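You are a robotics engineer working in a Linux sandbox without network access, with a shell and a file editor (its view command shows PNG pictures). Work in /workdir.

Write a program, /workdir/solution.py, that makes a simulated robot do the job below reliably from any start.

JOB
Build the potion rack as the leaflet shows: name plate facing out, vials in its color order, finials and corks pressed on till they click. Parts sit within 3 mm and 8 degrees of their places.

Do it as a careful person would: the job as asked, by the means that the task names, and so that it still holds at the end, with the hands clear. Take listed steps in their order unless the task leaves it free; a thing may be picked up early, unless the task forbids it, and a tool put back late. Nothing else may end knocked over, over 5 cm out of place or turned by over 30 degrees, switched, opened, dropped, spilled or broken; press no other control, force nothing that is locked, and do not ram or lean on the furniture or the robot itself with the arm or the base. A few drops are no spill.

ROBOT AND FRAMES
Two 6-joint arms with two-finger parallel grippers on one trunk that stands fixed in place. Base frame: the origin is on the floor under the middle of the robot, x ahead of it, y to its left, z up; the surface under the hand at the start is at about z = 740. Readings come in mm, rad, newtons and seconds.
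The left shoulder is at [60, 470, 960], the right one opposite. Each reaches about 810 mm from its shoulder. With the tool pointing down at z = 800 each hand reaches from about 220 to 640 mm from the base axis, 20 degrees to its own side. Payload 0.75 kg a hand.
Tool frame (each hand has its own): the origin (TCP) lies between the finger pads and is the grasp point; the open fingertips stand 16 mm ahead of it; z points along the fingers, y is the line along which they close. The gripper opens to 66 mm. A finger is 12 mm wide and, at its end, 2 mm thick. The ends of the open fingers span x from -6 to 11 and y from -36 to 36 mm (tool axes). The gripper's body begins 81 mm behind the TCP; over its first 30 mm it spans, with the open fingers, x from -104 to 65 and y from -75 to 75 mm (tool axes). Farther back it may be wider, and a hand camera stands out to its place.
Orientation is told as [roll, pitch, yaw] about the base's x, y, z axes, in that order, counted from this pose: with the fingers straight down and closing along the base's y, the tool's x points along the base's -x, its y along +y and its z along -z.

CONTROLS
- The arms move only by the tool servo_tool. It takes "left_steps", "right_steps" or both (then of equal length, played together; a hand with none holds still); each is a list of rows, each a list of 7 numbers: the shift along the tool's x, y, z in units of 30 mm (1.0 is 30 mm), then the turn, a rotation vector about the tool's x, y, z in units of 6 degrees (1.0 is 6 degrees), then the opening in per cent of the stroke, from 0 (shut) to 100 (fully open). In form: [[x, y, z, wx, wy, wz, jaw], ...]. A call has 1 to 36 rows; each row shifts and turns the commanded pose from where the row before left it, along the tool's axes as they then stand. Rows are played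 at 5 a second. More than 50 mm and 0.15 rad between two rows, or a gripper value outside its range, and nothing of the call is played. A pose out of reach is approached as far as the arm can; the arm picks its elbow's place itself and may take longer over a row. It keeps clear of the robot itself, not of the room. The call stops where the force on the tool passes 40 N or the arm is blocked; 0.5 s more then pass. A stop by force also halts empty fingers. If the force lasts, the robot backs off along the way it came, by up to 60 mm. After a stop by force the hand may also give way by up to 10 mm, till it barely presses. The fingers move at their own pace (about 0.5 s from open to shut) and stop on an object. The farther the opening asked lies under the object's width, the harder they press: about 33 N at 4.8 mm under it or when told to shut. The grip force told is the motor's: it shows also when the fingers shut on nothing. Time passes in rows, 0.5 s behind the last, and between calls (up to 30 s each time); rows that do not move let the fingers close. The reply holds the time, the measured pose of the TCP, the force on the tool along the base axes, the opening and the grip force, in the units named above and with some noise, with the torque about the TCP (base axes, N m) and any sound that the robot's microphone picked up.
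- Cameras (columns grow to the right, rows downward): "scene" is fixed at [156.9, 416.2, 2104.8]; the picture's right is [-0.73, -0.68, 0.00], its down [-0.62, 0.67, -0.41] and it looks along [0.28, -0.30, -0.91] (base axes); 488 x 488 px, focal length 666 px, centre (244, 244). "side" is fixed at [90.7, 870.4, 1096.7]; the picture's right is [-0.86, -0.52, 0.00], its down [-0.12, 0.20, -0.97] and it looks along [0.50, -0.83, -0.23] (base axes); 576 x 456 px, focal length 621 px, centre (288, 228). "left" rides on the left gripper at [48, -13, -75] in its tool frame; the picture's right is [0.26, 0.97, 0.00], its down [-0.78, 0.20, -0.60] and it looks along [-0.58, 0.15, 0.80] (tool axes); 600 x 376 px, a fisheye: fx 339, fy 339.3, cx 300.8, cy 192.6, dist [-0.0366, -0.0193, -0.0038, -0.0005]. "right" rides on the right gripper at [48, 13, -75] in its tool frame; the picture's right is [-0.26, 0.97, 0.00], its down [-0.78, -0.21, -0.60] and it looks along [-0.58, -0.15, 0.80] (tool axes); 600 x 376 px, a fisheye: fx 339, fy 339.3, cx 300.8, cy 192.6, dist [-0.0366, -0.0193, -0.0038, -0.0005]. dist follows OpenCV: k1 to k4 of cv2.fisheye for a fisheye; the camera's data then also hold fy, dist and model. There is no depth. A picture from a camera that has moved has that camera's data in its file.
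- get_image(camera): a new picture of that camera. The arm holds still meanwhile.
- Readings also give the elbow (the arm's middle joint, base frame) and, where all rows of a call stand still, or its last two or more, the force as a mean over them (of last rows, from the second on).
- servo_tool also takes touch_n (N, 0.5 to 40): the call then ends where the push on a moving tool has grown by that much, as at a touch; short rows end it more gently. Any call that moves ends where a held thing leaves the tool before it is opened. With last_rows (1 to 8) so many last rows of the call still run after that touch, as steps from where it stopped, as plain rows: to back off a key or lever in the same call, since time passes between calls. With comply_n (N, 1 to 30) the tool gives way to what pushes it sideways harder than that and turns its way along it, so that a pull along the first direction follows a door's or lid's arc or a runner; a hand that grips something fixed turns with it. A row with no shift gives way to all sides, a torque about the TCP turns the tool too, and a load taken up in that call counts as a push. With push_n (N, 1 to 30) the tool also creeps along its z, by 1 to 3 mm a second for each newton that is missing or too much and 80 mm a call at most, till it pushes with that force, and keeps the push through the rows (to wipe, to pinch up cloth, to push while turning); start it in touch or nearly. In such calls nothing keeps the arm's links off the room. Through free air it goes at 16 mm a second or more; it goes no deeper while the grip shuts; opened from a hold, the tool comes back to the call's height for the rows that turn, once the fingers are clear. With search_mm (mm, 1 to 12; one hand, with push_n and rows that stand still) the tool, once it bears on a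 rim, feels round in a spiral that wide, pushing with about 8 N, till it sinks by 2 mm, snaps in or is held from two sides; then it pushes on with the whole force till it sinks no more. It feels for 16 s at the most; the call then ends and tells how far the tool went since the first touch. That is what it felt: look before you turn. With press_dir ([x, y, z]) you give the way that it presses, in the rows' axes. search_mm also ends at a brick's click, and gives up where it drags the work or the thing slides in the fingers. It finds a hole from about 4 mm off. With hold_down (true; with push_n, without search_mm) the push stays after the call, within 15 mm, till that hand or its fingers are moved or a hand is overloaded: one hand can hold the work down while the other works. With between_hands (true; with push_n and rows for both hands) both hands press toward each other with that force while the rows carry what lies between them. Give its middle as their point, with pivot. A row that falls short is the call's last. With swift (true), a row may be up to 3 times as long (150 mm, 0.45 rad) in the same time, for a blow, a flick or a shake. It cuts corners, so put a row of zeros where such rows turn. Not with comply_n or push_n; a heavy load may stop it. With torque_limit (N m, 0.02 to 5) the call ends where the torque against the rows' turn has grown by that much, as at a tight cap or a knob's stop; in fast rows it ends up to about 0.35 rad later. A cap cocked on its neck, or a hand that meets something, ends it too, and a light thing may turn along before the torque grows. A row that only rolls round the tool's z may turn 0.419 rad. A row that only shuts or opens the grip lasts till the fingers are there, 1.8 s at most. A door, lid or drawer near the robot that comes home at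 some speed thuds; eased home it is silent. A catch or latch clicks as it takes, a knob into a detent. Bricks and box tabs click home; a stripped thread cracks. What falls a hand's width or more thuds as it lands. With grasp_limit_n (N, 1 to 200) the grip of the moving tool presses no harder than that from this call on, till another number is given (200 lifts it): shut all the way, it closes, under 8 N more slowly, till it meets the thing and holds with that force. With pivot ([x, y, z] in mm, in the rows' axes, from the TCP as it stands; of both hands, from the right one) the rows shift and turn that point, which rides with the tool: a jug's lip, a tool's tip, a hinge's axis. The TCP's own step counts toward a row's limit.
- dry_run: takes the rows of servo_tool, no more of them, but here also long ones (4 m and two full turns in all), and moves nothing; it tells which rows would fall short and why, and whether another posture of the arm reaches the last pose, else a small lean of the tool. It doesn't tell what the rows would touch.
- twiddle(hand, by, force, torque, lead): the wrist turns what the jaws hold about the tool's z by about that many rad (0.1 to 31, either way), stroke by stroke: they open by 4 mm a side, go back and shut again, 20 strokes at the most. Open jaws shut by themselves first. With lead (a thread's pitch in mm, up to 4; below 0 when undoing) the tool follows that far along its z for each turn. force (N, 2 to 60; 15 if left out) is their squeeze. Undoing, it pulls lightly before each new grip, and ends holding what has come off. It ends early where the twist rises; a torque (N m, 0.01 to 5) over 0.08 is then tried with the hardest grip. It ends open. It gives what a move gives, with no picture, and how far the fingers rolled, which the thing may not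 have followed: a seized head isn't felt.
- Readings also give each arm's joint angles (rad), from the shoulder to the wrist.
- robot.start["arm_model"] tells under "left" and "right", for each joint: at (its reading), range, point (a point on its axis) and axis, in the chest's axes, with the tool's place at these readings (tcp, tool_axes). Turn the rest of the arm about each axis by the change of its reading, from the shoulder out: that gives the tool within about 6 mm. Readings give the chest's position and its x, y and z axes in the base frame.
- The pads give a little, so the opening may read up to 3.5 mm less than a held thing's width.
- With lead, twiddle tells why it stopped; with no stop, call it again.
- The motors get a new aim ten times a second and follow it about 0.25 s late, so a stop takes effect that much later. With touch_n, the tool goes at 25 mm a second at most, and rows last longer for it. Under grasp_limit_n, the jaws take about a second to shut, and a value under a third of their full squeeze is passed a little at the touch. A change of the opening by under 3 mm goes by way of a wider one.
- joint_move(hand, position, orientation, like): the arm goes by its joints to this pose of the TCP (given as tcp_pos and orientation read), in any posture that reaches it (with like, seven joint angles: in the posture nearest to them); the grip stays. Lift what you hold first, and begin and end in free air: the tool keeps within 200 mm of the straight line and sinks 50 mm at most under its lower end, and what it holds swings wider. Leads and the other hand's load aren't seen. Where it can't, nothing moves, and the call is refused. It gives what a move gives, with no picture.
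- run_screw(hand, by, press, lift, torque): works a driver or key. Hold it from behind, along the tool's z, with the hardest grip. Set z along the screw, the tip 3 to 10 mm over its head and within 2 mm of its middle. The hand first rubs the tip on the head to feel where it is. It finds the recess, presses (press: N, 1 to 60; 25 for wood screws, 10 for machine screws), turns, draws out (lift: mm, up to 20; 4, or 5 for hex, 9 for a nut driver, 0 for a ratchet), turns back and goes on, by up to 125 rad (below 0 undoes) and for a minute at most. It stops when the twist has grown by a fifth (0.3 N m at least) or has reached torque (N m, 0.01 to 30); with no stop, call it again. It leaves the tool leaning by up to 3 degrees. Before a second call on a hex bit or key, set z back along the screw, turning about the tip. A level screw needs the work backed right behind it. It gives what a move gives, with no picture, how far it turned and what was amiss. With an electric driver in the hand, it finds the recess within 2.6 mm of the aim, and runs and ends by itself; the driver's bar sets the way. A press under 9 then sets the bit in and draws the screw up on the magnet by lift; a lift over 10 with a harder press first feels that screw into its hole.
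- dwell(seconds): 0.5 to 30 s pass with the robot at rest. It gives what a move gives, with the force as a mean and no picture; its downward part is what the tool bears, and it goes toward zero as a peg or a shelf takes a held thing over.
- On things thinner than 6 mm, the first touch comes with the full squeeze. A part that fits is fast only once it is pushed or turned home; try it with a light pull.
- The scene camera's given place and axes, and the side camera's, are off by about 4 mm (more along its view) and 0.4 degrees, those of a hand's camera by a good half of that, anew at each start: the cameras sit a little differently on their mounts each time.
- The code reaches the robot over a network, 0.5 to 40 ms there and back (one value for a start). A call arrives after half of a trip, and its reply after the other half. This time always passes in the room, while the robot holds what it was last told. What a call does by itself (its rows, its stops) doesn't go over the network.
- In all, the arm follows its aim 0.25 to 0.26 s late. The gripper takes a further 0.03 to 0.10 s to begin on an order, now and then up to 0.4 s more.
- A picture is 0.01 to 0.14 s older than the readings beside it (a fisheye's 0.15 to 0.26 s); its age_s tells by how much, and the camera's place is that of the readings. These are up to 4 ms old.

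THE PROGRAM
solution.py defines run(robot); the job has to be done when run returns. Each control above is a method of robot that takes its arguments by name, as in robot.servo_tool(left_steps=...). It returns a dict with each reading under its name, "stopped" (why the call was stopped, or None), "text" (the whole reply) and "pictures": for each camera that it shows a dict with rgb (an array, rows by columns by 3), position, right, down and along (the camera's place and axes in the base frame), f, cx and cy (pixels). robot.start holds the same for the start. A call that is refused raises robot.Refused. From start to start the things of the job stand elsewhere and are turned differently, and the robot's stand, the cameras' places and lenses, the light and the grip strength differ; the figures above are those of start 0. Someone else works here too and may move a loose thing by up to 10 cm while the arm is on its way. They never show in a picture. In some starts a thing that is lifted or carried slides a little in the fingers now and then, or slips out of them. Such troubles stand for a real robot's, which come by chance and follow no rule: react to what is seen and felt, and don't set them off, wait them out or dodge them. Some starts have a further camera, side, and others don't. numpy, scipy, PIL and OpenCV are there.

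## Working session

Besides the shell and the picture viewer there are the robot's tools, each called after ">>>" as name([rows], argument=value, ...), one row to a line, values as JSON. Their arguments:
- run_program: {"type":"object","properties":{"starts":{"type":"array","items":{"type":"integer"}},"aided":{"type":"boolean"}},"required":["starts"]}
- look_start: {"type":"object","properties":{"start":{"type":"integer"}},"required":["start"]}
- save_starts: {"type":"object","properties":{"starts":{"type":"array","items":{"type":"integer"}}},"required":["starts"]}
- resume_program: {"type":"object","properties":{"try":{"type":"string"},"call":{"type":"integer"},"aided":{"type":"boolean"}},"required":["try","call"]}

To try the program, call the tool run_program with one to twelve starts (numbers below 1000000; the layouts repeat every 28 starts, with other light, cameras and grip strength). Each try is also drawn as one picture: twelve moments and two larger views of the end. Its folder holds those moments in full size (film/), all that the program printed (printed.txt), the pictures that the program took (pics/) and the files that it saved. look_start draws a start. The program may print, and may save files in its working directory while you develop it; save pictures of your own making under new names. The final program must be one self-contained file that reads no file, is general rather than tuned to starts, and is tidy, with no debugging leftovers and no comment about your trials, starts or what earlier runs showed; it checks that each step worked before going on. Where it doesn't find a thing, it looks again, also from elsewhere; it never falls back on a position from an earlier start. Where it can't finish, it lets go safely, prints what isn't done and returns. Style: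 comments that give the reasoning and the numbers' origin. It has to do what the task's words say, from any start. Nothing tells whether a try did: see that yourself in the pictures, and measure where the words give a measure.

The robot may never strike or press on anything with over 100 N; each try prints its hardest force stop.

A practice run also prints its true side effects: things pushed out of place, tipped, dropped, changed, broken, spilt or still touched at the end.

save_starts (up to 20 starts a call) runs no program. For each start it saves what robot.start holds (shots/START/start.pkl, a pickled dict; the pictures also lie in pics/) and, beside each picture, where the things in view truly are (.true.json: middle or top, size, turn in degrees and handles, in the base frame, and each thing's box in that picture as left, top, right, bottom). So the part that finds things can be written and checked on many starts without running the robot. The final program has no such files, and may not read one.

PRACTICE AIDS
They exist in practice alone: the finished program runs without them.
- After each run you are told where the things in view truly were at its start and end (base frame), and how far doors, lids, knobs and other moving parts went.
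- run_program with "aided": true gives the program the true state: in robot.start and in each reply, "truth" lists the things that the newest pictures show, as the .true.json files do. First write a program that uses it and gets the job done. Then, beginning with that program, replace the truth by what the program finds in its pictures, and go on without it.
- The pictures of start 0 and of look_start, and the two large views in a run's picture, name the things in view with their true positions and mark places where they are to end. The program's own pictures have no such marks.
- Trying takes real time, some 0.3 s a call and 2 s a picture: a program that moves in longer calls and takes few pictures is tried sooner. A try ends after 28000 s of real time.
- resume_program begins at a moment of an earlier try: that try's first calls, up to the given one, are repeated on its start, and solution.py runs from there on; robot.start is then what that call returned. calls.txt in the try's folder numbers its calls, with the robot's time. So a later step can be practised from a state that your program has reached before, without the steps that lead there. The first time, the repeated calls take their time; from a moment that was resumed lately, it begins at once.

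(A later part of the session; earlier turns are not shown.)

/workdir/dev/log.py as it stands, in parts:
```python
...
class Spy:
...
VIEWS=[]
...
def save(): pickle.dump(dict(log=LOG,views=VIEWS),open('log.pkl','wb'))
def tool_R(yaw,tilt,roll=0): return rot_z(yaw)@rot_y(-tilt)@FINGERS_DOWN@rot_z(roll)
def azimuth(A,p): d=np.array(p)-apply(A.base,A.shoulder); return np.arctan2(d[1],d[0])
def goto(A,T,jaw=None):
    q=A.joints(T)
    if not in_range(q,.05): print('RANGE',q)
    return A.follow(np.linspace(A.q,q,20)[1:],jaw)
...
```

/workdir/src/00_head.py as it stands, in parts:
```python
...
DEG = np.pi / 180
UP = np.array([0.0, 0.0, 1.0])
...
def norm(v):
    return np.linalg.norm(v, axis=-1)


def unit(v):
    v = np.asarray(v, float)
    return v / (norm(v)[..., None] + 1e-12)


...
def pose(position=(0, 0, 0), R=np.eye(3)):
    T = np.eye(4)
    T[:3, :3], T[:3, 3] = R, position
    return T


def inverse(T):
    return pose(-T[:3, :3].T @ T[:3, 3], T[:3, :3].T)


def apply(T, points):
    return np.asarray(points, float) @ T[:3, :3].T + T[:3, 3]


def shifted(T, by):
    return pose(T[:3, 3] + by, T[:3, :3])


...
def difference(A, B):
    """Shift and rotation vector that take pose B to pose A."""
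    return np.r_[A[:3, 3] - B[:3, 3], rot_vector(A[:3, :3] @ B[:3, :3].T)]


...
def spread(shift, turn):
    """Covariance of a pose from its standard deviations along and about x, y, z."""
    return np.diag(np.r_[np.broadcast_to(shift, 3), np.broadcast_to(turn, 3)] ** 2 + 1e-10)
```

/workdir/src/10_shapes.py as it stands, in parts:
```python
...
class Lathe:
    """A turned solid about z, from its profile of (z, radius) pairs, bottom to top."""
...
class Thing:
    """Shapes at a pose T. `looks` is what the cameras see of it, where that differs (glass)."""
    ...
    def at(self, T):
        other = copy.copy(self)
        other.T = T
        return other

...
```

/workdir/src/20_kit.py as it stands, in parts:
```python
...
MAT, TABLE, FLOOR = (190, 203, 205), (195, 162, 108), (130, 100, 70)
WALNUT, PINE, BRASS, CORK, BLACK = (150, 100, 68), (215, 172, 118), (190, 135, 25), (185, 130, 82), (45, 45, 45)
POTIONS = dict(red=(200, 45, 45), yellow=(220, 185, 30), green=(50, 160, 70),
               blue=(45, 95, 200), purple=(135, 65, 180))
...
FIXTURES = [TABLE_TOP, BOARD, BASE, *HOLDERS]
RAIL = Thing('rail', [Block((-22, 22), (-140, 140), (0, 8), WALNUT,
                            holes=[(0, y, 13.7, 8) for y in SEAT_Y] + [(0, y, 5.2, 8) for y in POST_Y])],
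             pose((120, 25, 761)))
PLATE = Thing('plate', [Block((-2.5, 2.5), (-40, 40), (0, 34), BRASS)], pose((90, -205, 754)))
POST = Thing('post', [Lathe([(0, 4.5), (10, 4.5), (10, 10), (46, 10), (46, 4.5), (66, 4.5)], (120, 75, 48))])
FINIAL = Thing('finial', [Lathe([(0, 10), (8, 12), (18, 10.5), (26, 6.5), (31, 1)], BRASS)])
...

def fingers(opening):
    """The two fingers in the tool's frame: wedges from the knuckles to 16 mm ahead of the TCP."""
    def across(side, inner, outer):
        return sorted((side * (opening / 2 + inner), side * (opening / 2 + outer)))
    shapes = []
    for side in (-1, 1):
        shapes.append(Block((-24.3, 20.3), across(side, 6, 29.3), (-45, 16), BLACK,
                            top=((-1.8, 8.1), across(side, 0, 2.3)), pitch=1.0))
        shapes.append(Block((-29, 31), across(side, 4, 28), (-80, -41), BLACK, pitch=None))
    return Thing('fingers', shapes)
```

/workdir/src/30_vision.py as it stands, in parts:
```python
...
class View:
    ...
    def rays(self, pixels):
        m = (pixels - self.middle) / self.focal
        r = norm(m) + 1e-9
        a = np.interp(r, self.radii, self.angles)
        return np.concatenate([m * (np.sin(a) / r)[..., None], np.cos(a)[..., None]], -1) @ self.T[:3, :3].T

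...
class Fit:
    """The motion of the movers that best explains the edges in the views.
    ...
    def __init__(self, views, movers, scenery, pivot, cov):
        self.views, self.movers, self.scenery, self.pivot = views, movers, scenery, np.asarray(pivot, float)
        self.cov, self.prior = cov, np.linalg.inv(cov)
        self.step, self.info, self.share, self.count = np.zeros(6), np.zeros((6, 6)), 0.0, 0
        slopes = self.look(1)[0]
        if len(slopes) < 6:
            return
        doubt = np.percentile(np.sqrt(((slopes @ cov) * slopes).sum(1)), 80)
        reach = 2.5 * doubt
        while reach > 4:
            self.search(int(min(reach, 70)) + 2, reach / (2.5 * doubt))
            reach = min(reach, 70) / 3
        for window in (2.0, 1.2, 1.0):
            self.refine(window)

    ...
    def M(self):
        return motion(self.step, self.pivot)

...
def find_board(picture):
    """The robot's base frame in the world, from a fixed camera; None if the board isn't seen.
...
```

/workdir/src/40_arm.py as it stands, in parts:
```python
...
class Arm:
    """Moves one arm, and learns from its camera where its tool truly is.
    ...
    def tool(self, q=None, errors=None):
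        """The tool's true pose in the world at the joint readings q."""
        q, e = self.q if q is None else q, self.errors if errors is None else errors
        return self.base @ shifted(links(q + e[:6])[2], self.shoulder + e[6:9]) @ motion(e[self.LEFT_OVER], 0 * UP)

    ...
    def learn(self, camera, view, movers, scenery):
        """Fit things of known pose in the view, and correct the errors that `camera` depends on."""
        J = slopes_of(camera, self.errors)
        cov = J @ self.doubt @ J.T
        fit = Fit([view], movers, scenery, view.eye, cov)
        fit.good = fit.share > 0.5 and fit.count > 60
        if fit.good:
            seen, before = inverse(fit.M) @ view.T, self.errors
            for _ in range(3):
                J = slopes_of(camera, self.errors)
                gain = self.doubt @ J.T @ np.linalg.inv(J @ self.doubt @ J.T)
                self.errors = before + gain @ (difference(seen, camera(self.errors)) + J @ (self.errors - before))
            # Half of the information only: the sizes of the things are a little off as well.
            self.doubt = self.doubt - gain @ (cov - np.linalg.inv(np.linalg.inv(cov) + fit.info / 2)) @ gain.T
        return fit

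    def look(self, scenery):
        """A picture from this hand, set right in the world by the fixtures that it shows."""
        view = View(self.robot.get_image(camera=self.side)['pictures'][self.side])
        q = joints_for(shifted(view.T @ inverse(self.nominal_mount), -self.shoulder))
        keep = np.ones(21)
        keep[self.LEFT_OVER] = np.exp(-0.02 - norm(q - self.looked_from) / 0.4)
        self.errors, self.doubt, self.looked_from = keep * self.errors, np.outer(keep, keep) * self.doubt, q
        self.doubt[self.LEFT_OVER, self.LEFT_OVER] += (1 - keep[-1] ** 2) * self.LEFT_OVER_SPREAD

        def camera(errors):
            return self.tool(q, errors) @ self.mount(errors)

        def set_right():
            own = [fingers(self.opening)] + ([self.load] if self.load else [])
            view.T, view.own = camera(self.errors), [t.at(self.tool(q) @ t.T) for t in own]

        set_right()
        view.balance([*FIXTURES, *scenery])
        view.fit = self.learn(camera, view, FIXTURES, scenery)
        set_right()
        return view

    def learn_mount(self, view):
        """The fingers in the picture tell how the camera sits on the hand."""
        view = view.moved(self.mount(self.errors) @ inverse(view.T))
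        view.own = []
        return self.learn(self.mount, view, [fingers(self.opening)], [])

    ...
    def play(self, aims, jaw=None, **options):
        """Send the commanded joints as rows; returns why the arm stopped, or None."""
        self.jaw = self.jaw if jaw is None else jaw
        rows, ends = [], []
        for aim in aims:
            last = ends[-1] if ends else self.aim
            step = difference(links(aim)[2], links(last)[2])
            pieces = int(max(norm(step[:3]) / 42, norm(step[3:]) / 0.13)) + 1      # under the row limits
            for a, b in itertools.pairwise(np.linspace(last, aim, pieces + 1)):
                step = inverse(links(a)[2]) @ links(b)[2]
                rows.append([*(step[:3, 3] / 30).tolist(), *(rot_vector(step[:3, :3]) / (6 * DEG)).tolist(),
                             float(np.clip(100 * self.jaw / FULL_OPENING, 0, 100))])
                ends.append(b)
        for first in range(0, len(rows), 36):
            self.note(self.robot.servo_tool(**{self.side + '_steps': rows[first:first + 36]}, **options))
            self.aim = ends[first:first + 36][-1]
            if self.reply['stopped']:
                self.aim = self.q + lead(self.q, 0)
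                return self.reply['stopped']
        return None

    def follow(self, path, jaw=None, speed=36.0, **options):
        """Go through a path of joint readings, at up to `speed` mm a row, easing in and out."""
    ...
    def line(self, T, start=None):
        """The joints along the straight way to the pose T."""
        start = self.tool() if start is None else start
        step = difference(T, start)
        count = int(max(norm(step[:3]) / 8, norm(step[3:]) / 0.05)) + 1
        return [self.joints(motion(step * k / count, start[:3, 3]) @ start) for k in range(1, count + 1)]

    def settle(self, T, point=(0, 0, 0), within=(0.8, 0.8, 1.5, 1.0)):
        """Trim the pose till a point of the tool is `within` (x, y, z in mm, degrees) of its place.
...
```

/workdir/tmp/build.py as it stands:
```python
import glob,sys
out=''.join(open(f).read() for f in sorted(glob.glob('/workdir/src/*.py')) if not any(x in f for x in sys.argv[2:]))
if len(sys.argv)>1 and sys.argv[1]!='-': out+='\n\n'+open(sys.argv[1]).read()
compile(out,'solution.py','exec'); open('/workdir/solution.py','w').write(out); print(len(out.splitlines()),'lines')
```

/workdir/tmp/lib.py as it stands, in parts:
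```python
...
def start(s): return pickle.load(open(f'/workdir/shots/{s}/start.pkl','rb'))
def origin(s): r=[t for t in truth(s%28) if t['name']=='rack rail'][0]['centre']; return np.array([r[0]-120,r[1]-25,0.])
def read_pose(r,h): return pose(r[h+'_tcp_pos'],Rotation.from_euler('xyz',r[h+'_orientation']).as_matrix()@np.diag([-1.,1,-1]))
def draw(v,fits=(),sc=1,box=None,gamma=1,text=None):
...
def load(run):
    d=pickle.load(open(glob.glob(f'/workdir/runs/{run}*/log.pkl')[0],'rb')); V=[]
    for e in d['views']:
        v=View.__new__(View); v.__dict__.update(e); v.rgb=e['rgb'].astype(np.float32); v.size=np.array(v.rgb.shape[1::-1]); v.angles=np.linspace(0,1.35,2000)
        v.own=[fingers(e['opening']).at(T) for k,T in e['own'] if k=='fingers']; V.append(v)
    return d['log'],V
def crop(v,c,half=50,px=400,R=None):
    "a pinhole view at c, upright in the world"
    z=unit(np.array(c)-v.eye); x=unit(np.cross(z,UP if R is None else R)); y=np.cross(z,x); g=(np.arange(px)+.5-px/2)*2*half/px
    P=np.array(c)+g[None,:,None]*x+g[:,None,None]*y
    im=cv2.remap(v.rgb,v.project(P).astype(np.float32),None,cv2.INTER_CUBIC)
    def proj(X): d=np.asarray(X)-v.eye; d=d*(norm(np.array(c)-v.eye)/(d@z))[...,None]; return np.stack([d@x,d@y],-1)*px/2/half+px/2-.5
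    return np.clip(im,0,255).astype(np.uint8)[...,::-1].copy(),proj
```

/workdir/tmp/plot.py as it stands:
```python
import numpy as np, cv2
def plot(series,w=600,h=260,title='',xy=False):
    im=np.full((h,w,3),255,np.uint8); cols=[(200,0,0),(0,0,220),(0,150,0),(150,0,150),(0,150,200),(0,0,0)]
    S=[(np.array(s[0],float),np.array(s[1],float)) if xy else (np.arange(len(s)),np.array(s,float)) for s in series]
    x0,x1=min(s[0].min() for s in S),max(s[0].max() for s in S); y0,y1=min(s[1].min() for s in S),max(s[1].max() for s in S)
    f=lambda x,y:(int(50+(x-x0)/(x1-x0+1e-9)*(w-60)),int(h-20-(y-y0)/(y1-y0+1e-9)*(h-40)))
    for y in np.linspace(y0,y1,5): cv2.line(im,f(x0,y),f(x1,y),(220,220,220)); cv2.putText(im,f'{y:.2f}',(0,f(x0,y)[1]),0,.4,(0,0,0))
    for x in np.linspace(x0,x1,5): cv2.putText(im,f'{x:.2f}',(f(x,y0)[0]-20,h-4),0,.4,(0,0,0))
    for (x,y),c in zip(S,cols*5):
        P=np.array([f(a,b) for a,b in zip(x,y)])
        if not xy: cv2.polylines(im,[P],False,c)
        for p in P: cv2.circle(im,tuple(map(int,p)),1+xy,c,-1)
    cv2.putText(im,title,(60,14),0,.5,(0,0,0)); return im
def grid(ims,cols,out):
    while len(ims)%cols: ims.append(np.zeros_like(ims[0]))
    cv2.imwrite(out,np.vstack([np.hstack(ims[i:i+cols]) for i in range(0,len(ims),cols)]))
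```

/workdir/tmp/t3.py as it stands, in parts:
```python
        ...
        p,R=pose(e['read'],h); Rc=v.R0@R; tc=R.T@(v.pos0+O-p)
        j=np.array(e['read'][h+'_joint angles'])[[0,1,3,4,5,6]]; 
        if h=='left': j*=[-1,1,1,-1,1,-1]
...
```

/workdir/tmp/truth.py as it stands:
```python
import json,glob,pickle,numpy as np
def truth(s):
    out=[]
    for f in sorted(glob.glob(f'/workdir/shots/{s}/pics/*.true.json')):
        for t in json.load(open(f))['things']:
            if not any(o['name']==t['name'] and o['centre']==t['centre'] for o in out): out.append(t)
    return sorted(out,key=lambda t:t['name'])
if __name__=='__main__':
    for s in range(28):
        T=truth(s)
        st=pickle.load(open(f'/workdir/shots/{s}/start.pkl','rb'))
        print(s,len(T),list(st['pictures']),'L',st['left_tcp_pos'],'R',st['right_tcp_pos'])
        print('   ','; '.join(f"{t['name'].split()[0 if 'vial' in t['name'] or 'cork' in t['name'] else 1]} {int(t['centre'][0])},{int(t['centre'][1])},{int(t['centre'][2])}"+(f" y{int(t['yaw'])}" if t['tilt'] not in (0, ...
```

View /workdir/tmp/a.png

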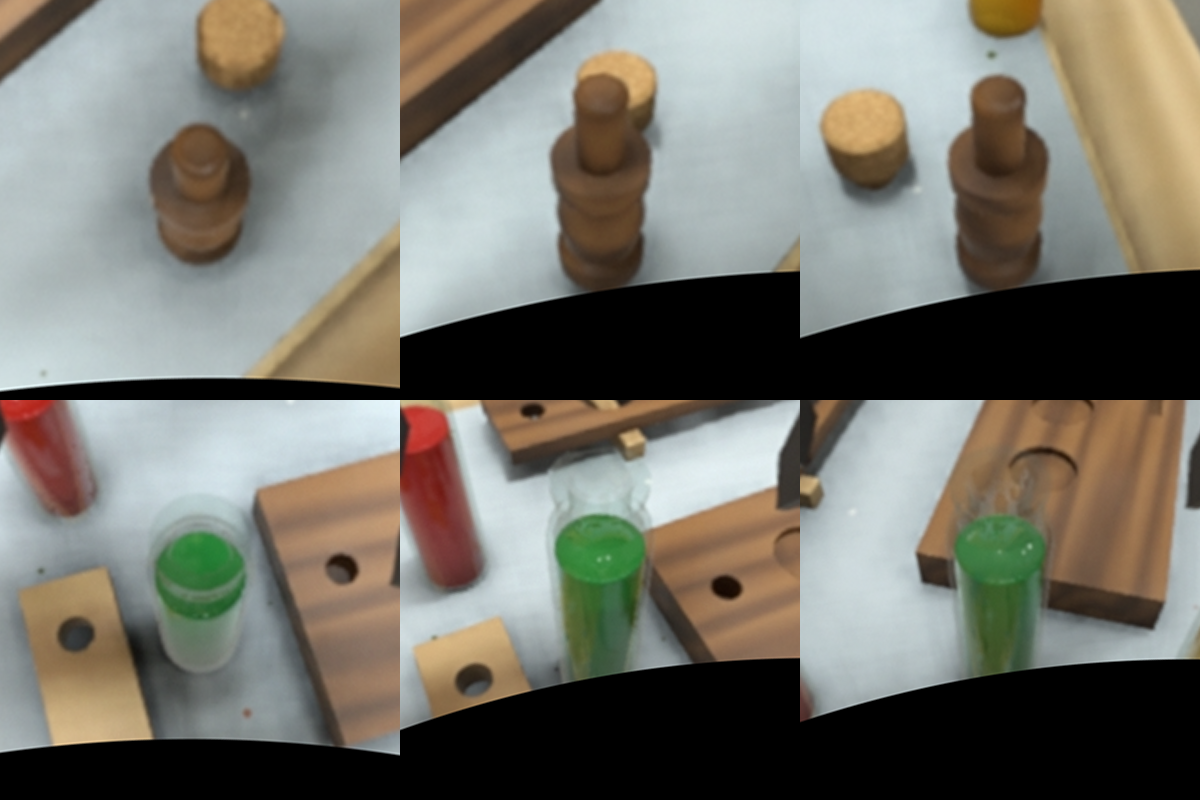

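View /workdir/tmp/b.png

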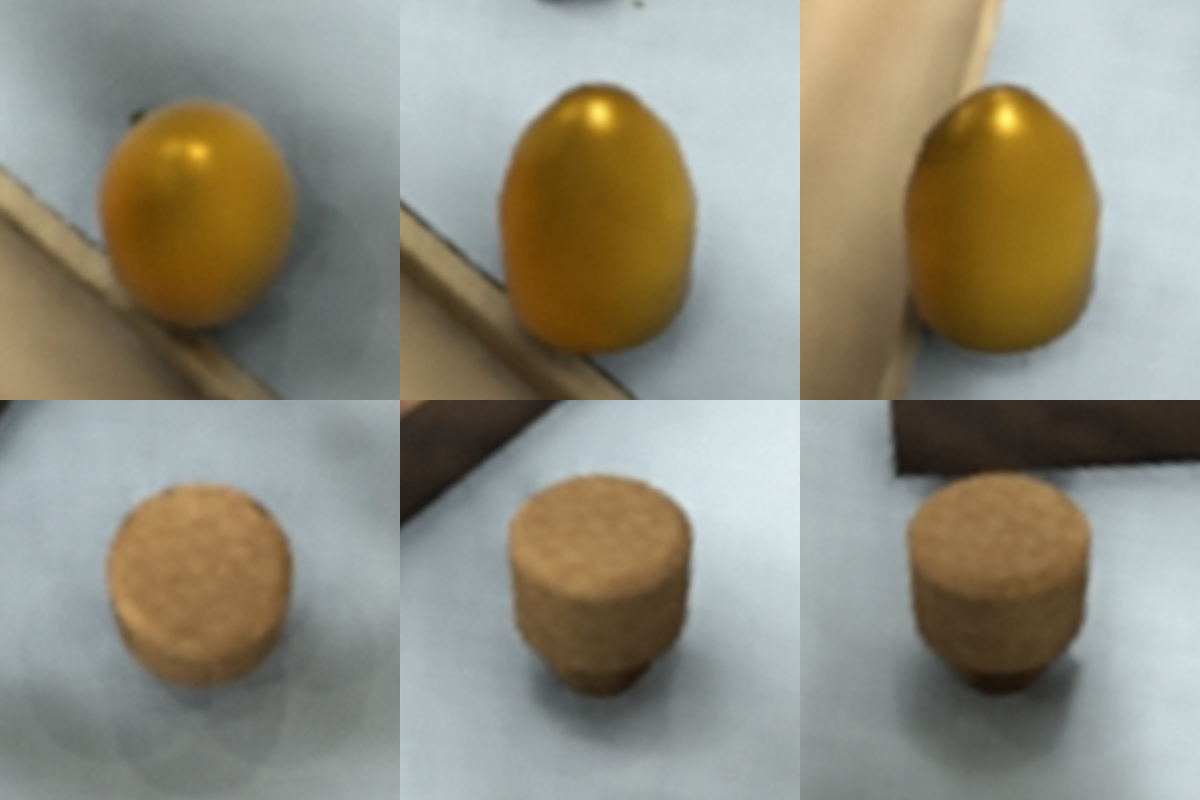

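```bash
cd /workdir; export OMP_NUM_THREADS=1; sed -i 's/doubt = np.percentile(np.sqrt(((slopes @ cov) \* slopes).sum(1)), 80)/doubt = np.percentile(norm(slopes @ np.linalg.cholesky(cov)), 80)/' src/30_vision.py
python3 - <<'E'
s=open('src/40_arm.py').read()
s=s.replace("""        cov = J @ self.doubt @ J.T
        fit""","""        cov = J @ self.doubt @ J.T
        cov = (cov + cov.T) / 2
        fit""")
s=s.replace("""            self.doubt = self.doubt - gain @ (cov - np.linalg.inv(np.linalg.inv(cov) + fit.info / 2)) @ gain.T
""","""            self.doubt = np.linalg.inv(np.linalg.inv(self.doubt) + J.T @ fit.info @ J / 2)
""")
open('src/40_arm.py','w').write(s)
E
cat >> dev/log.py <<'E'
def begin(robot):
    global O,L,R
    base=find_board(robot.start['pictures']['scene'])
    L,R=Arm(robot,'left',base),Arm(robot,'right',base)
    O=np.array([t for t in robot.start['truth'] if t['name']=='rack rail'][0]['centre'])-(120,25,765)
    return L,R
def park(B): p=(-230,B.sign*480,1000); goto(B,pose(p,tool_R(azimuth(B,p),0)))
def calib(A):
    s=A.sign
    for p,tilt,dy in(((-130,s*130,960),0,0),((-60,s*60,930),15,0),((-20,s*330,940),0,-1.2)):
        goto(A,pose(p,tool_R(azimuth(A,p)+s*dy,tilt*DEG))); v=A.look([RAIL,PLATE]); A.learn_mount(v)
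def grip(A,jaw,n=1,**k): A.play([A.aim]*n,jaw,**k)
def extra(r): return [l for l in r['text'].split('\n') if not l.startswith(('left','right','chest','t:'))]
def pick(A,p,tilt,dy=0,jaw=50,**k):
    Rm=tool_R(azimuth(A,p)+dy,tilt*DEG); T=pose(p,Rm)@pose((-3,0,0))
    goto(A,shifted(T,UP*110),66); A.follow(A.line(T@pose((0,0,-45)))); look(A,tag='pre')
    A.follow(A.line(T),jaw,speed=15); e=A.settle(T); look(A,tag='at'); grip(A,0,**k); 
    print('picked',e[:3],A.opening,A.reply[A.side+'_finger_force'],extra(A.reply)); return A.tool()
E
cat > dev/e2.py <<'E'
exec(open('/workdir/dev/log.py').read())
def run(robot):
    robot=Spy(robot); t0=time.time()
    L,R=begin(robot); tr=robot.start['truth']
    where=lambda name:[np.array(t['centre'])-O for t in tr if name in t['name']]
    try:
      park(R); calib(L); park(L); calib(R); park(R)
      for A,B,name,i,dz in((L,R,'post',0,14),(L,R,'yellow',0,42),(R,L,'finial',1,12),(R,L,'cork',3,17)):
        c=where(name)[i]; T=pick(A,c+UP*dz,0)
        A.follow(A.line(shifted(T,UP*110)),speed=25)
        p=np.array((-130,0,930)); 
        for roll,tilt in((0,0),(A.sign*1.2,0)):
            goto(A,pose(p,tool_R(azimuth(A,p),tilt,roll))); look(A,tag='held')
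            cc=apply(A.tool()@inverse(T),c)
            for tl in(50,30) if not roll else (50,):
                Rm=tool_R(azimuth(B,p),tl*DEG); cam=pose((0,0,0),Rm)@B.nominal_mount
                Tb=pose(cc-150*cam[:3,2]-cam[:3,3]+15*cam[:3,1],Rm)
                if not roll and tl==50: goto(B,Tb@pose((0,0,-80)))
                goto(B,Tb); look(B,tag=name); VIEWS[-1]['part']=A.tool()@inverse(T)@pose(c); print(B.q)
        park(B); goto(A,shifted(T,UP*110)); A.follow(A.line(shifted(T,UP*6)),speed=20); look(A,tag='back'); 
        for j in range(3): A.follow(A.line(shifted(T,UP*(2-2*j))),speed=5); print('   down',difference(A.tool(),T)[:3],A.reply[A.side+'_ft_force'])
        grip(A,A.opening+6); grip(A,50); A.follow(A.line(shifted(T,UP*110)),speed=20); look(A,tag='after'); park(A)
    finally:
        save(); print('calls',robot.n,'real',robot.real,time.time()-t0,'sim',L.reply['t'],R.reply['t'])
E
python3 tmp/build.py dev/e2.py
```

```text
791 lines
```

>>> run_program(starts=[4], aided=true)

```text
start 4: the program ran to its end; ended at 225 s after 143 calls; force stops 0; side effects: none; picture: runs/007_start4/film.png
truly, at the start (base frame, mm): name plate middle [570.0, -170.0, 771.0], turned -90.0 degrees; rack rail middle [600.0, 60.0, 765.0], turned -90.0 degrees; turned post middle [361.0, -24.0, 784.0], turned 49.0 degrees; turned post middle [699.0, 314.0, 773.0], turned 104.0 degrees; red vial middle [541.0, 237.0, 795.0], turned -102.0 degrees; yellow vial middle [415.0, 215.0, 795.0], turned -16.0 degrees; green vial middle [476.0, 206.0, 795.0], turned -70.0 degrees; blue vial middle [311.0, 370.0, 784.0], turned 80.0 degrees; purple vial middle [297.0, 291.0, 784.0], turned -54.0 degrees; acorn finial middle [607.0, -212.0, 766.0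], turned 101.0 degrees; acorn finial middle [338.0, -118.0, 766.0], turned 61.0 degrees; cork stopper middle [387.0, -62.0, 763.0], turned -7.0 degrees; cork stopper middle [440.0, -144.0, 763.0], turned 118.0 degrees; cork stopper middle [552.0, -77.0, 763.0], turned 6.0 degrees; cork stopper middle [395.0, -177.0, 763.0], turned 12.0 degrees; cork stopper middle [600.0, -122.0, 763.0], turned 117.0 degrees
truly, at the end (base frame, mm): name plate middle [570.0, -170.0, 771.0], turned -90.0 degrees; rack rail middle [600.0, 60.0, 765.0], turned -90.0 degrees; turned post middle [361.0, -24.0, 784.0], turned 47.0 degrees; turned post middle [699.0, 314.0, 773.0], turned 104.0 degrees; red vial middle [541.0, 237.0, 795.0], turned -102.0 degrees; yellow vial middle [413.0, 214.0, 795.0], turned -16.0 degrees; green vial middle [476.0, 206.0, 795.0], turned -70.0 degrees; blue vial middle [311.0, 370.0, 784.0], turned 80.0 degrees; purple vial middle [297.0, 291.0, 784.0], turned -54.0 degrees; acorn finial middle [607.0, -212.0, 766.0], turned 101.0 degrees; acorn finial middle [340.0, -118.0, 766.0], turned 65.0 degrees; cork stopper middle [387.0, -62.0, 763.0], turned -7.0 degrees; cork stopper middle [440.0, -144.0, 763.0], turned 118.0 degrees; cork stopper middle [552.0, -77.0, 763.0], turned 6.0 degrees; cork stopper middle [394.0, -176.0, 763.0], turned 12.0 degrees; cork stopper middle [600.0, -122.0, 763.0], turned 117.0 degrees
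-0.89 -0.79  1.64] [0.5, 0.1, 1.3]
   down [-1.43 -0.82 -0.04] [-2.5, 1.7, 3.1]
   down [-1.32 -0.85 -0.11] [-3.0, 1.2, 6.8]
l 17 after share 0.84 n 426 step [ 0.28  0.21  0.1  -0.12  0.01  0.07] 0.1s
r 18 pre share 0.94 n 513 step [ 0.02 -0.52 -0.44  0.14 -0.11 -0.02] 0.1s
r 19 at share 0.90 n 122 step [ 0.19  0.12  0.22  0.02 -0.02 -0.02] 0.1s
picked [0.44 0.21 0.15] 22.5 33.3 []
r 20 held share 0.86 n 584 step [ 0.94  0.85  0.33  0.03 -0.17  0.08] 0.1s
RANGE [-0.97  0.07  2.2   2.19  0.05 -2.31]
l 21 finial share 0.92 n 513 step [-0.4  -0.72  0.71  0.37  0.51 -0.05] 0.1s
[-0.98  0.07  2.2   2.06  0.06 -2.18]
l 22 finial share 0.78 n 358 step [-0.44 -1.06 -0.09 -0.2   0.8   0.46] 0.1s
[-1.    0.12  1.99  0.72  0.43 -0.83]
RANGE [ 1.03  1.05  0.29  0.05  1.8  -1.21]
r 23 held share 0.87 n 397 step [ 0.38  0.07  1.91 -0.27 -0.06  0.16] 0.1s
RANGE [-0.94  0.12  2.11 -0.41  0.07  0.31]
l 24 finial share 0.94 n 445 step [ 0.48 -1.04  0.53  0.2  -0.16  0.34] 0.1s
[-0.93  0.11  2.11 -0.48  0.08  0.4 ]
r 25 back share 0.99 n 157 step [-0.16  0.1  -0.3   0.04 -0.03 -0.12] 0.1s
   down [ 0.04 -1.1  -0.08] [1.8, 1.1, 4.6]
   down [ 0.39 -0.64  0.01] [-1.8, -2.5, 2.0]
   down [ 1.04  0.08 -0.3 ] [1.0, -0.6, 7.7]
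r 26 after share 0.91 n 704 step [-0.29 -0.43  0.2   0.14 -0.15  0.  ] 0.1s
r 27 pre share 0.94 n 413 step [-0.31 -0.27 -0.71  0.02  0.02 -0.04] 0.1s
r 28 at share 0.93 n 230 step [-0.3  -0.15  0.28  0.03 -0.06  0.01] 0.1s
picked [0.79 0.2  1.24] 19.4 32.8 []
r 29 held share 0.87 n 563 step [ 0.36  0.43 -0.2   0.08 -0.12  0.1 ] 0.1s
RANGE [-0.99 -0.21  2.34  0.17  0.17 -0.29]
RANGE [-0.98  0.09  2.21  2.25  0.07 -2.37]
l 30 cork share 0.94 n 568 step [ 0.38 -1.    0.59  0.12  0.15 -0.11] 0.1s
[-0.99  0.09  2.21  2.11  0.07 -2.23]
l 31 cork share 0.88 n 383 step [-0.12 -0.98 -0.23 -0.14  0.47  0.24] 0.1s
[-0.99  0.12  2.    0.74  0.42 -0.85]
RANGE [ 1.03  1.05  0.27  0.05  1.81 -1.21]
r 32 held share 0.83 n 357 step [ 0.31  0.39  0.97 -0.23 -0.07  0.04] 0.1s
RANGE [-0.95  0.17  2.12 -2.94  0.06  2.83]
l 33 cork share 0.88 n 388 step [ 0.3  -0.43  0.17 -0.01 -0.32 -0.08] 0.1s
[-1.    0.13  2.    0.73  0.42 -0.85]
r 34 back share 0.93 n 183 step [-0.33 -0.64 -0.49  0.    0.07 -0.1 ] 0.1s
   down [-1.03  0.42  0.85] [0.6, 1.6, 1.5]
   down [-0.76  0.54  0.05] [1.6, 1.4, 5.6]
   down [-0.66  0.53  0.05] [-0.2, 0.1, 9.2]
r 35 after share 0.93 n 340 step [-0.26 -0.12 -0.01  0.07 -0.1  -0.  ] 0.1s
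calls 143 real 204.06635117530823 210.30342173576355 sim 209.0 225.0
```

```bash
cd /workdir; export OMP_NUM_THREADS=1; grep picked runs/007_start4/printed.txt; cat > tmp/t10.py <<'E'
exec(open('/workdir/tmp/lib.py').read())
log,V=load('007')
ims=[]
for name,half,z0 in(('post',40,33),('yellow',52,44),('finial',22,15.5),('cork',18,12)):
  for v in [v for v in V if v.tag==name][::2]:
    c=v.part[:3,3]; im,pr=crop(v,c,half,560); print(name,np.degrees(np.arcsin(unit(c-v.eye)[2])),norm(c-v.eye))
    side=unit(np.cross(c-v.eye,UP))
    for z in range(0,int(2*z0)+1,2):
        a=pr(c+UP*(z-z0)+side*16); b=pr(c+UP*(z-z0)+side*(17 if z%10 else 19)); cv2.line(im,tuple(a.astype(int)),tuple(b.astype(int)),(0,0,255))
    ims.append((255*(im/255.)**.75).astype(np.uint8))
grid(ims[:4],2,'tmp/a.png');grid(ims[4:],2,'tmp/b.png')
grid([draw(v,gamma=.8,text=v.tag) for v in V if v.tag in('back','at')],2,'tmp/c.png')
E
python3 tmp/t10.py
```

```text
picked [ 0.8  -0.27  1.08] 17.8 32.4 []
picked [ 0.11  0.15 -0.34] 24.2 33.0 []
picked [0.44 0.21 0.15] 22.5 33.3 []
picked [0.79 0.2  1.24] 19.4 32.8 []
post -8.043742496647576 155.76365567998465
post -11.286254568804946 154.52195078587317
yellow -9.15070981105998 154.31827912455415
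yellow -10.781238610826843 153.50749005991108
finial -9.979613784788471 148.15766374229904
finial -10.677535109868144 148.02278936540026
cork -8.92638105009658 149.0257090684958
cork -24.045077544457417 157.83547025323463
```

View /workdir/tmp/a.png

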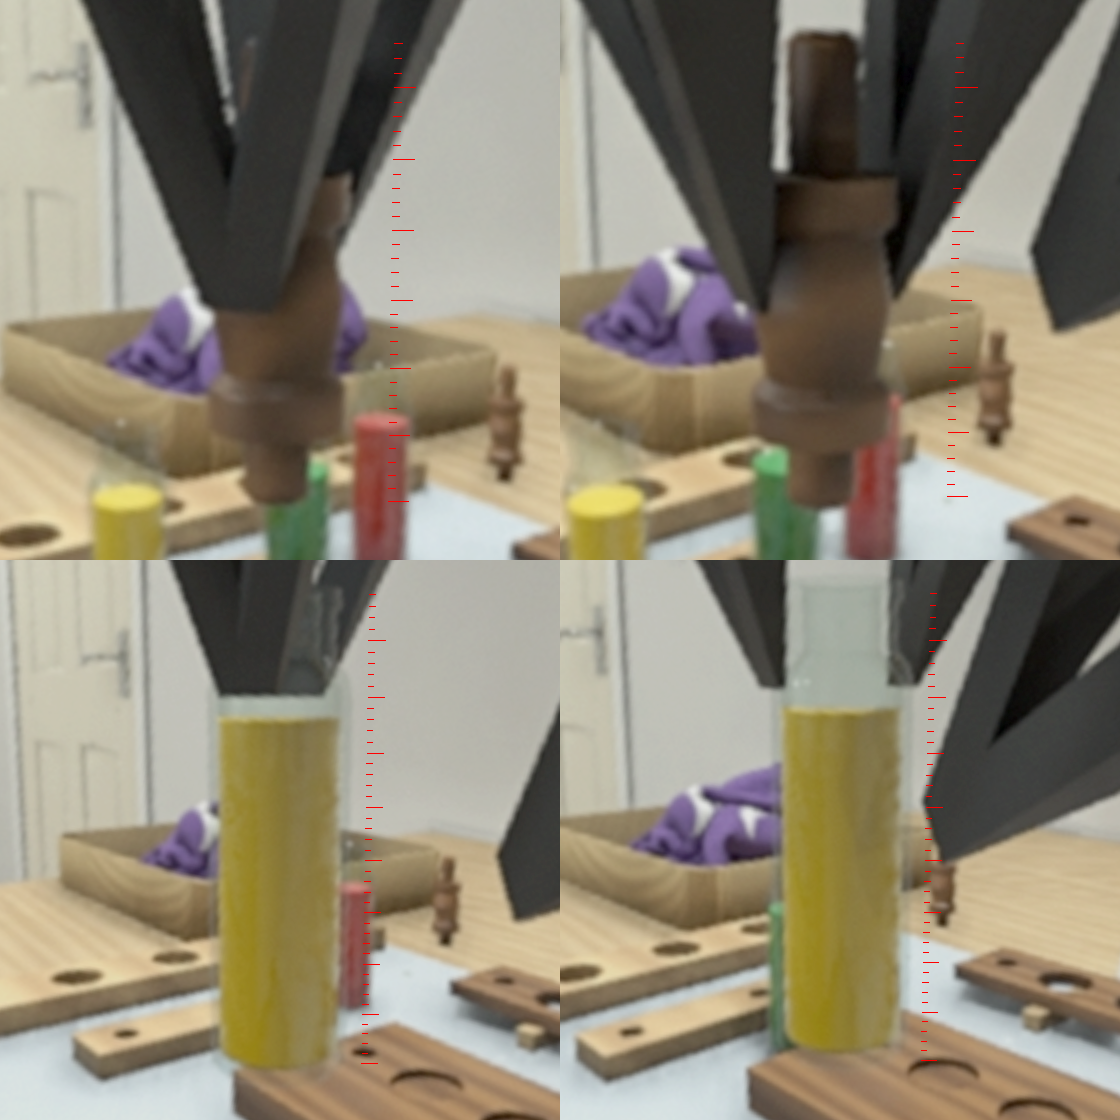

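View /workdir/tmp/b.png

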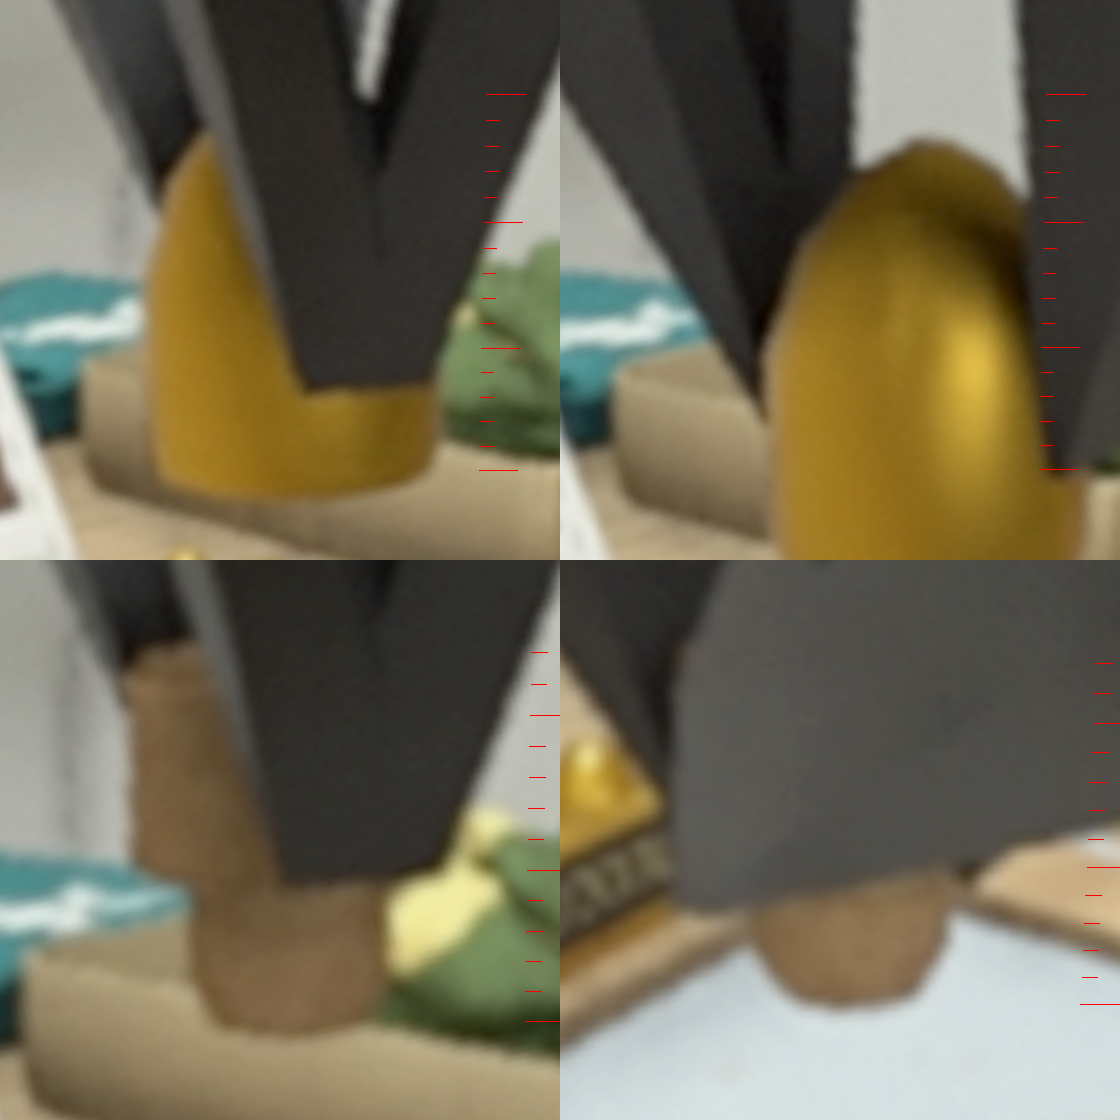

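View /workdir/tmp/c.png

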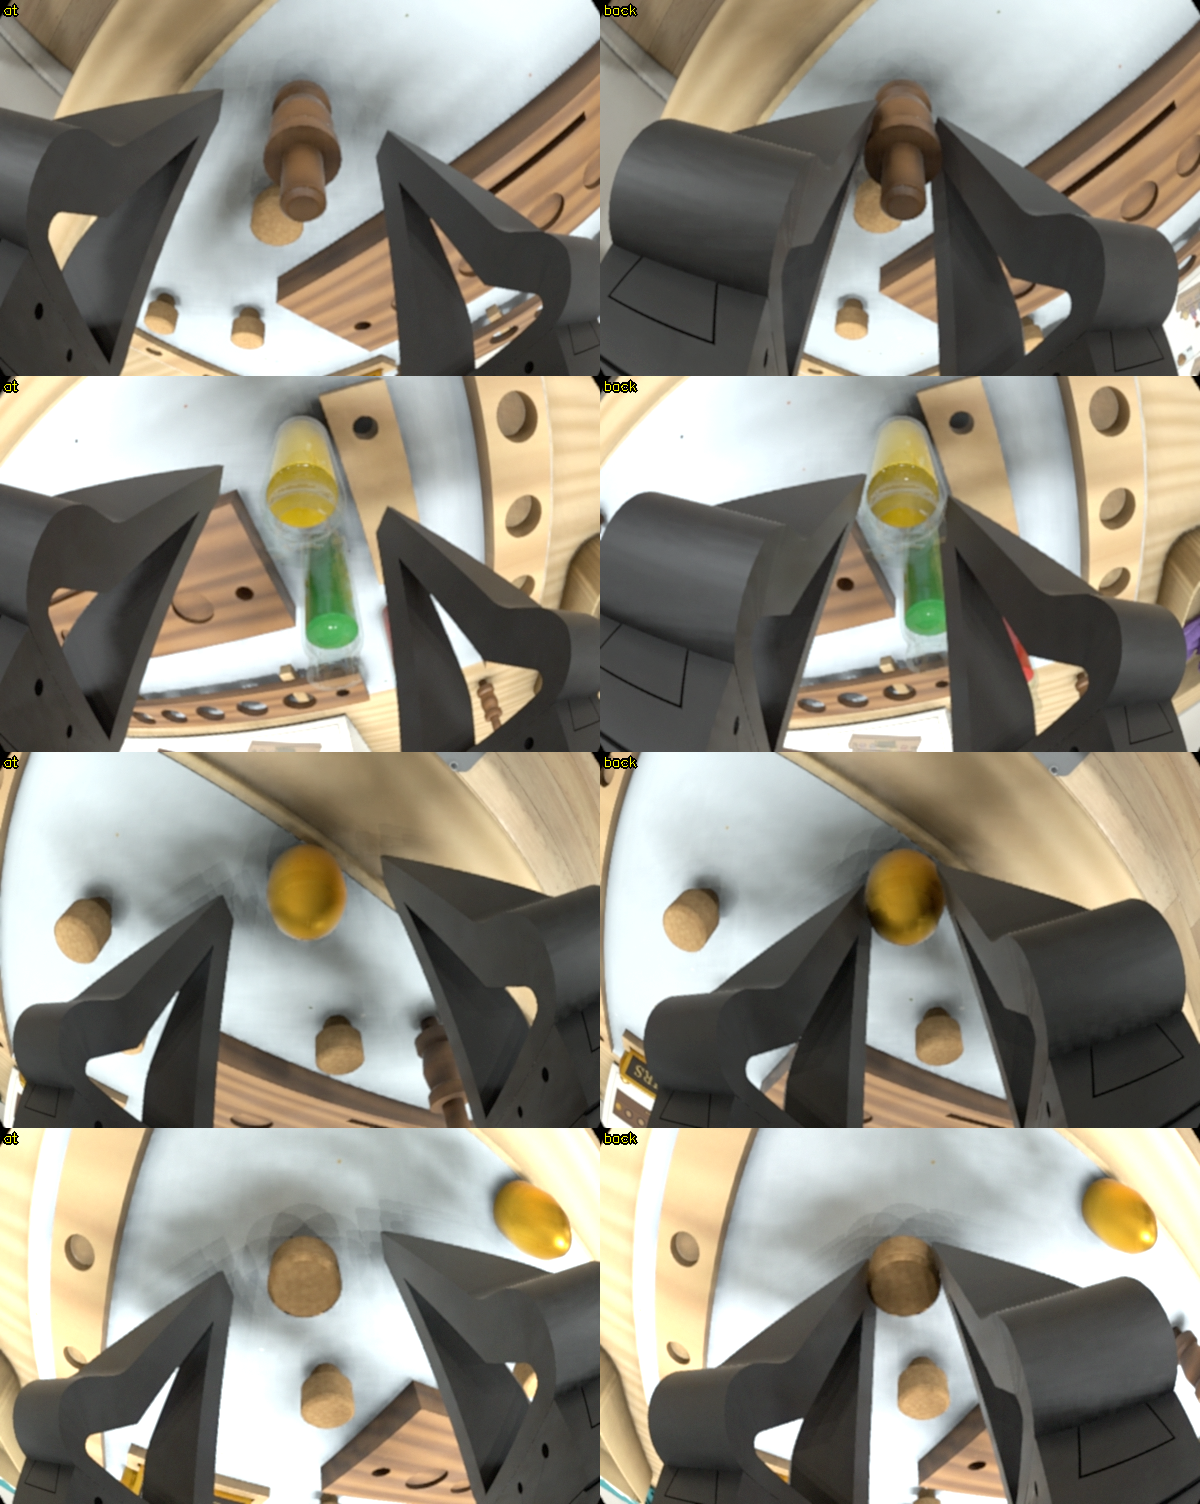

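```bash
cd /workdir; export OMP_NUM_THREADS=1; python3 - <<'E'
s=open('src/20_kit.py').read()
a=s.index("POST = Thing"); b=s.index("\n\ndef fingers")
s=s[:a]+'''POST = Thing('post', [Lathe([(0, 3.6), (1.2, 4.6), (9, 4.6), (9, 9.8), (15.5, 9.8), (17, 7.6), (23, 8.9), (29, 9.6),
                             (34, 8.9), (38, 7.4), (39.5, 9.8), (46, 9.8), (46, 4.6), (64.6, 4.6), (66, 3.4)],
                            (135, 88, 58))])
FINIAL = Thing('finial', [Lathe([(0, 11), (13.5, 12), (21, 10), (27, 6.3), (30.2, 2.6), (31, 0.5)], BRASS)])
STOPPER = Thing('cork', [Lathe([(0, 4.8), (3, 6.3), (10, 6.5), (10, 10.4), (23, 10.5), (24, 9.6)], CORK)])
VIALS = {name: Thing(name, [Lathe([(0, 13), (72, 13), (77, 9.7), (88, 10.3)], MAT)],
                     looks=[Lathe([(2.5, 11.2), (66, 11.2)], colour)])
         for name, colour in POTIONS.items()}
'''+s[b:]
open('src/20_kit.py','w').write(s)
E
cat > tmp/t11.py <<'E'
exec(open('/workdir/tmp/lib.py').read())
log,V=load('007')
last=None
for e in log:
    if e['name']=='servo_tool':
        for h in('left','right'):
            if h+'_steps' not in e['args'] and last is not None:
                d=np.subtract(e['r'][h+'_tcp_pos'],last[h+'_tcp_pos'])
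                if norm(d)>.5: print(e['n'],h,d,e['r'][h+'_joint angles'],e['r'][h+'_ft_force'])
        last=e['r']
print(np.mean([e['real'] for e in log if e['name']=='get_image']),np.sum([e['real'] for e in log if e['name']!='get_image']))
log6,V6=load('006'); O=origin(4); tr=truth(4)
w=lambda n,i:[np.array(t['centre'])-O for t in tr if n in t['name']][i]
def show(v,thing,c,half):
    t=thing.at(pose(c-thing.middle)); f=Fit([v],[t],FIXTURES,c,spread(2.,.02)); t=t.at(f.M@t.T); im,pr=crop(v,c,half,400); im=(255*(im/255.)**.75).astype(np.uint8)
    for q,g in zip(f.pixels,f.found): cv2.circle(im,tuple(np.rint(pr(v.eye+v.rays(q)*100)).astype(int)),1,(0,255,0) if g else (0,0,255),-1)
    print(thing.kind,round(f.share,2),f.count,f.step[:3],f.step[3:]/DEG); return im
ims=[show(V6[k],POST,w('post',0),38) for k in(5,6)]+[show(V[2],POST,V[2].part[:3,3],38) if 0 else show([v for v in V if v.tag=='post'][2],POST,[v for v in V if v.tag=='post'][2].part[:3,3],38)]
ims+=[show(V6[k],VIALS['green'],w('green',0),50) for k in(8,10)]+[show([v for v in V if v.tag=='yellow'][2],VIALS['yellow'],[v for v in V if v.tag=='yellow'][2].part[:3,3],50)]
ims+=[show(V6[k],FINIAL,w('finial',1),20) for k in(17,18)]+[show(V6[21],STOPPER,w('cork',1),20)]
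grid(ims,3,'tmp/a.png')
E
python3 tmp/t11.py
```

```text
8 right [-0.3 -0.2 -0.4] [0.15, -0.562, 0.0, 2.288, 0.01, 1.412, -0.014] [1.8, -0.5, -0.8]
9 left [-0.5 -0.1 -0.3] [-0.286, -0.511, 0.0, 2.265, 0.093, 1.421, 0.019] [2.4, 0.4, 0.9]
15 left [-0.5 -0.1  0. ] [-0.286, -0.513, 0.0, 2.267, 0.093, 1.422, 0.019] [1.8, 0.1, -0.7]
16 right [-0.4 -0.2 -0.8] [0.113, -0.55, 0.0, 2.297, 0.058, 1.386, -0.035] [2.6, 0.0, 0.6]
28 left [0.  0.2 0.5] [0.948, 0.63, 0.0, 1.075, 0.075, 1.47, 0.019] [5.4, -6.5, 0.2]
31 left [8.1 5.7 0.4] [0.929, 0.628, 0.0, 1.075, 0.075, 1.468, 0.019] [3.9, -5.9, 0.2]
33 right [-12.1   6.7  -0.4] [1.075, 0.293, 0.0, 1.747, 0.035, 0.471, 0.026] [-7.2, -5.5, -0.6]
35 left [-4.6 -2.9  0.8] [0.911, 0.625, 0.0, 1.073, 0.07, 1.473, -0.871] [5.0, -2.2, -4.1]
37 left [-15.8 -12.8   2.2] [0.949, 0.623, 0.0, 1.07, 0.077, 1.473, -0.901] [2.1, -3.2, -0.8]
38 right [-0.3 -0.4 -0.3] [0.066, -0.557, 0.0, 2.3, 0.077, 1.407, -0.038] [3.1, 0.2, 0.9]
41 right [-0.5  0.2 -0.2] [0.066, -0.557, 0.0, 2.302, 0.077, 1.407, -0.038] [2.4, 0.7, 1.3]
64 left [ 5.3  4.8 -0.6] [0.939, 0.642, 0.0, 1.047, 0.059, 1.491, 0.012] [-1.9, 3.8, -1.2]
66 right [-6.3  3.5 -0.1] [1.058, 0.34, 0.0, 1.735, 0.586, 0.49, -0.517] [-2.9, -3.0, 0.5]
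68 left [1.9 0.4 1.2] [0.935, 0.625, 0.0, 1.068, 0.059, 1.468, -0.909] [7.9, -8.7, -2.9]
70 left [-6.7 -5.3 13.3] [0.951, 0.599, 0.0, 1.068, 0.066, 1.47, -0.944] [0.3, -0.8, 0.8]
71 right [-0.5 -0.2 -0.3] [0.038, -0.56, 0.0, 2.316, 0.087, 1.429, -0.035] [3.1, 0.5, 0.9]
72 right [-0.3 -0.1 -0.5] [0.038, -0.56, 0.0, 2.316, 0.087, 1.429, -0.035] [2.8, 0.1, 0.5]
82 left [-0.5 -0.1 -0.3] [-0.271, -0.508, 0.0, 2.262, 0.093, 1.414, 0.033] [3.0, -0.5, 0.0]
83 left [-0.4 -0.1 -0.3] [-0.271, -0.508, 0.0, 2.264, 0.093, 1.414, 0.033] [3.3, 0.0, -0.1]
94 right [12.3 -6.3  1.8] [1.011, 1.061, 0.0, 0.246, 0.044, 1.827, 0.023] [2.1, -0.8, 2.6]
96 left [ 4.   1.7 -0.4] [0.993, 0.124, 0.0, 1.979, -0.712, 0.428, 0.833] [-1.5, 1.3, -1.0]
98 right [-12.4   6.2  -5.4] [1.023, 1.045, 0.0, 0.276, 0.038, 1.815, -0.656] [1.9, 1.1, -3.4]
100 right [-7.2  5.1  0.3] [1.037, 1.045, 0.0, 0.276, 0.042, 1.812, -0.67] [0.5, -0.5, 0.5]
102 left [-0.5 -0.1 -0.1] [-0.321, -0.518, 0.0, 2.281, 0.105, 1.431, 0.021] [2.4, 0.0, 0.0]
126 right [10.  -5.6  0.2] [1.019, 1.054, 0.0, 0.267, 0.045, 1.813, 0.007] [0.6, -3.1, 1.1]
128 left [-1.  -3.   0.1] [0.997, 0.129, 0.0, 1.995, -0.728, 0.424, 0.846] [-5.0, 1.3, 2.9]
132 right [-20.2  14.    4.4] [1.035, 1.073, 0.0, 0.241, 0.047, 1.827, -0.745] [-0.5, -1.0, -0.2]
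133 left [-0.4 -0.2 -0.3] [-0.309, -0.522, 0.0, 2.265, 0.122, 1.419, 0.014] [3.5, 0.9, 0.5]
134 left [-0.5 -0.2 -0.1] [-0.309, -0.522, 0.0, 2.265, 0.122, 1.419, 0.014] [2.9, 0.9, 0.1]
0.9472245091483706 164.28388500213623
post 0.46 45 [ 0.13 -0.13  1.12] [-0.21 -0.13 -0.  ]
post 0.82 117 [-0.1  -0.19  1.18] [-0.99 -0.52 -0.  ]
post 0.57 81 [-2.55  0.93  1.69] [ 0.43 -0.06 -0.  ]
green 0.56 43 [ 3.11 -1.22  3.22] [-0.7   0.25 -0.  ]
green 0.63 56 [0.25 3.02 2.59] [ 1.58 -0.94 -0.  ]
yellow 0.61 60 [-0.04  0.79  3.71] [ 0.49  0.14 -0.  ]
finial 0.65 54 [-1.37 -1.05  2.24] [-1.24  0.17 -0.  ]
finial 0.71 60 [ 0.48 -1.65  1.96] [-0.87 -0.27  0.  ]
cork 0.69 50 [-0.05  0.25 -0.65] [-0.59 -0.16  0.  ]
```

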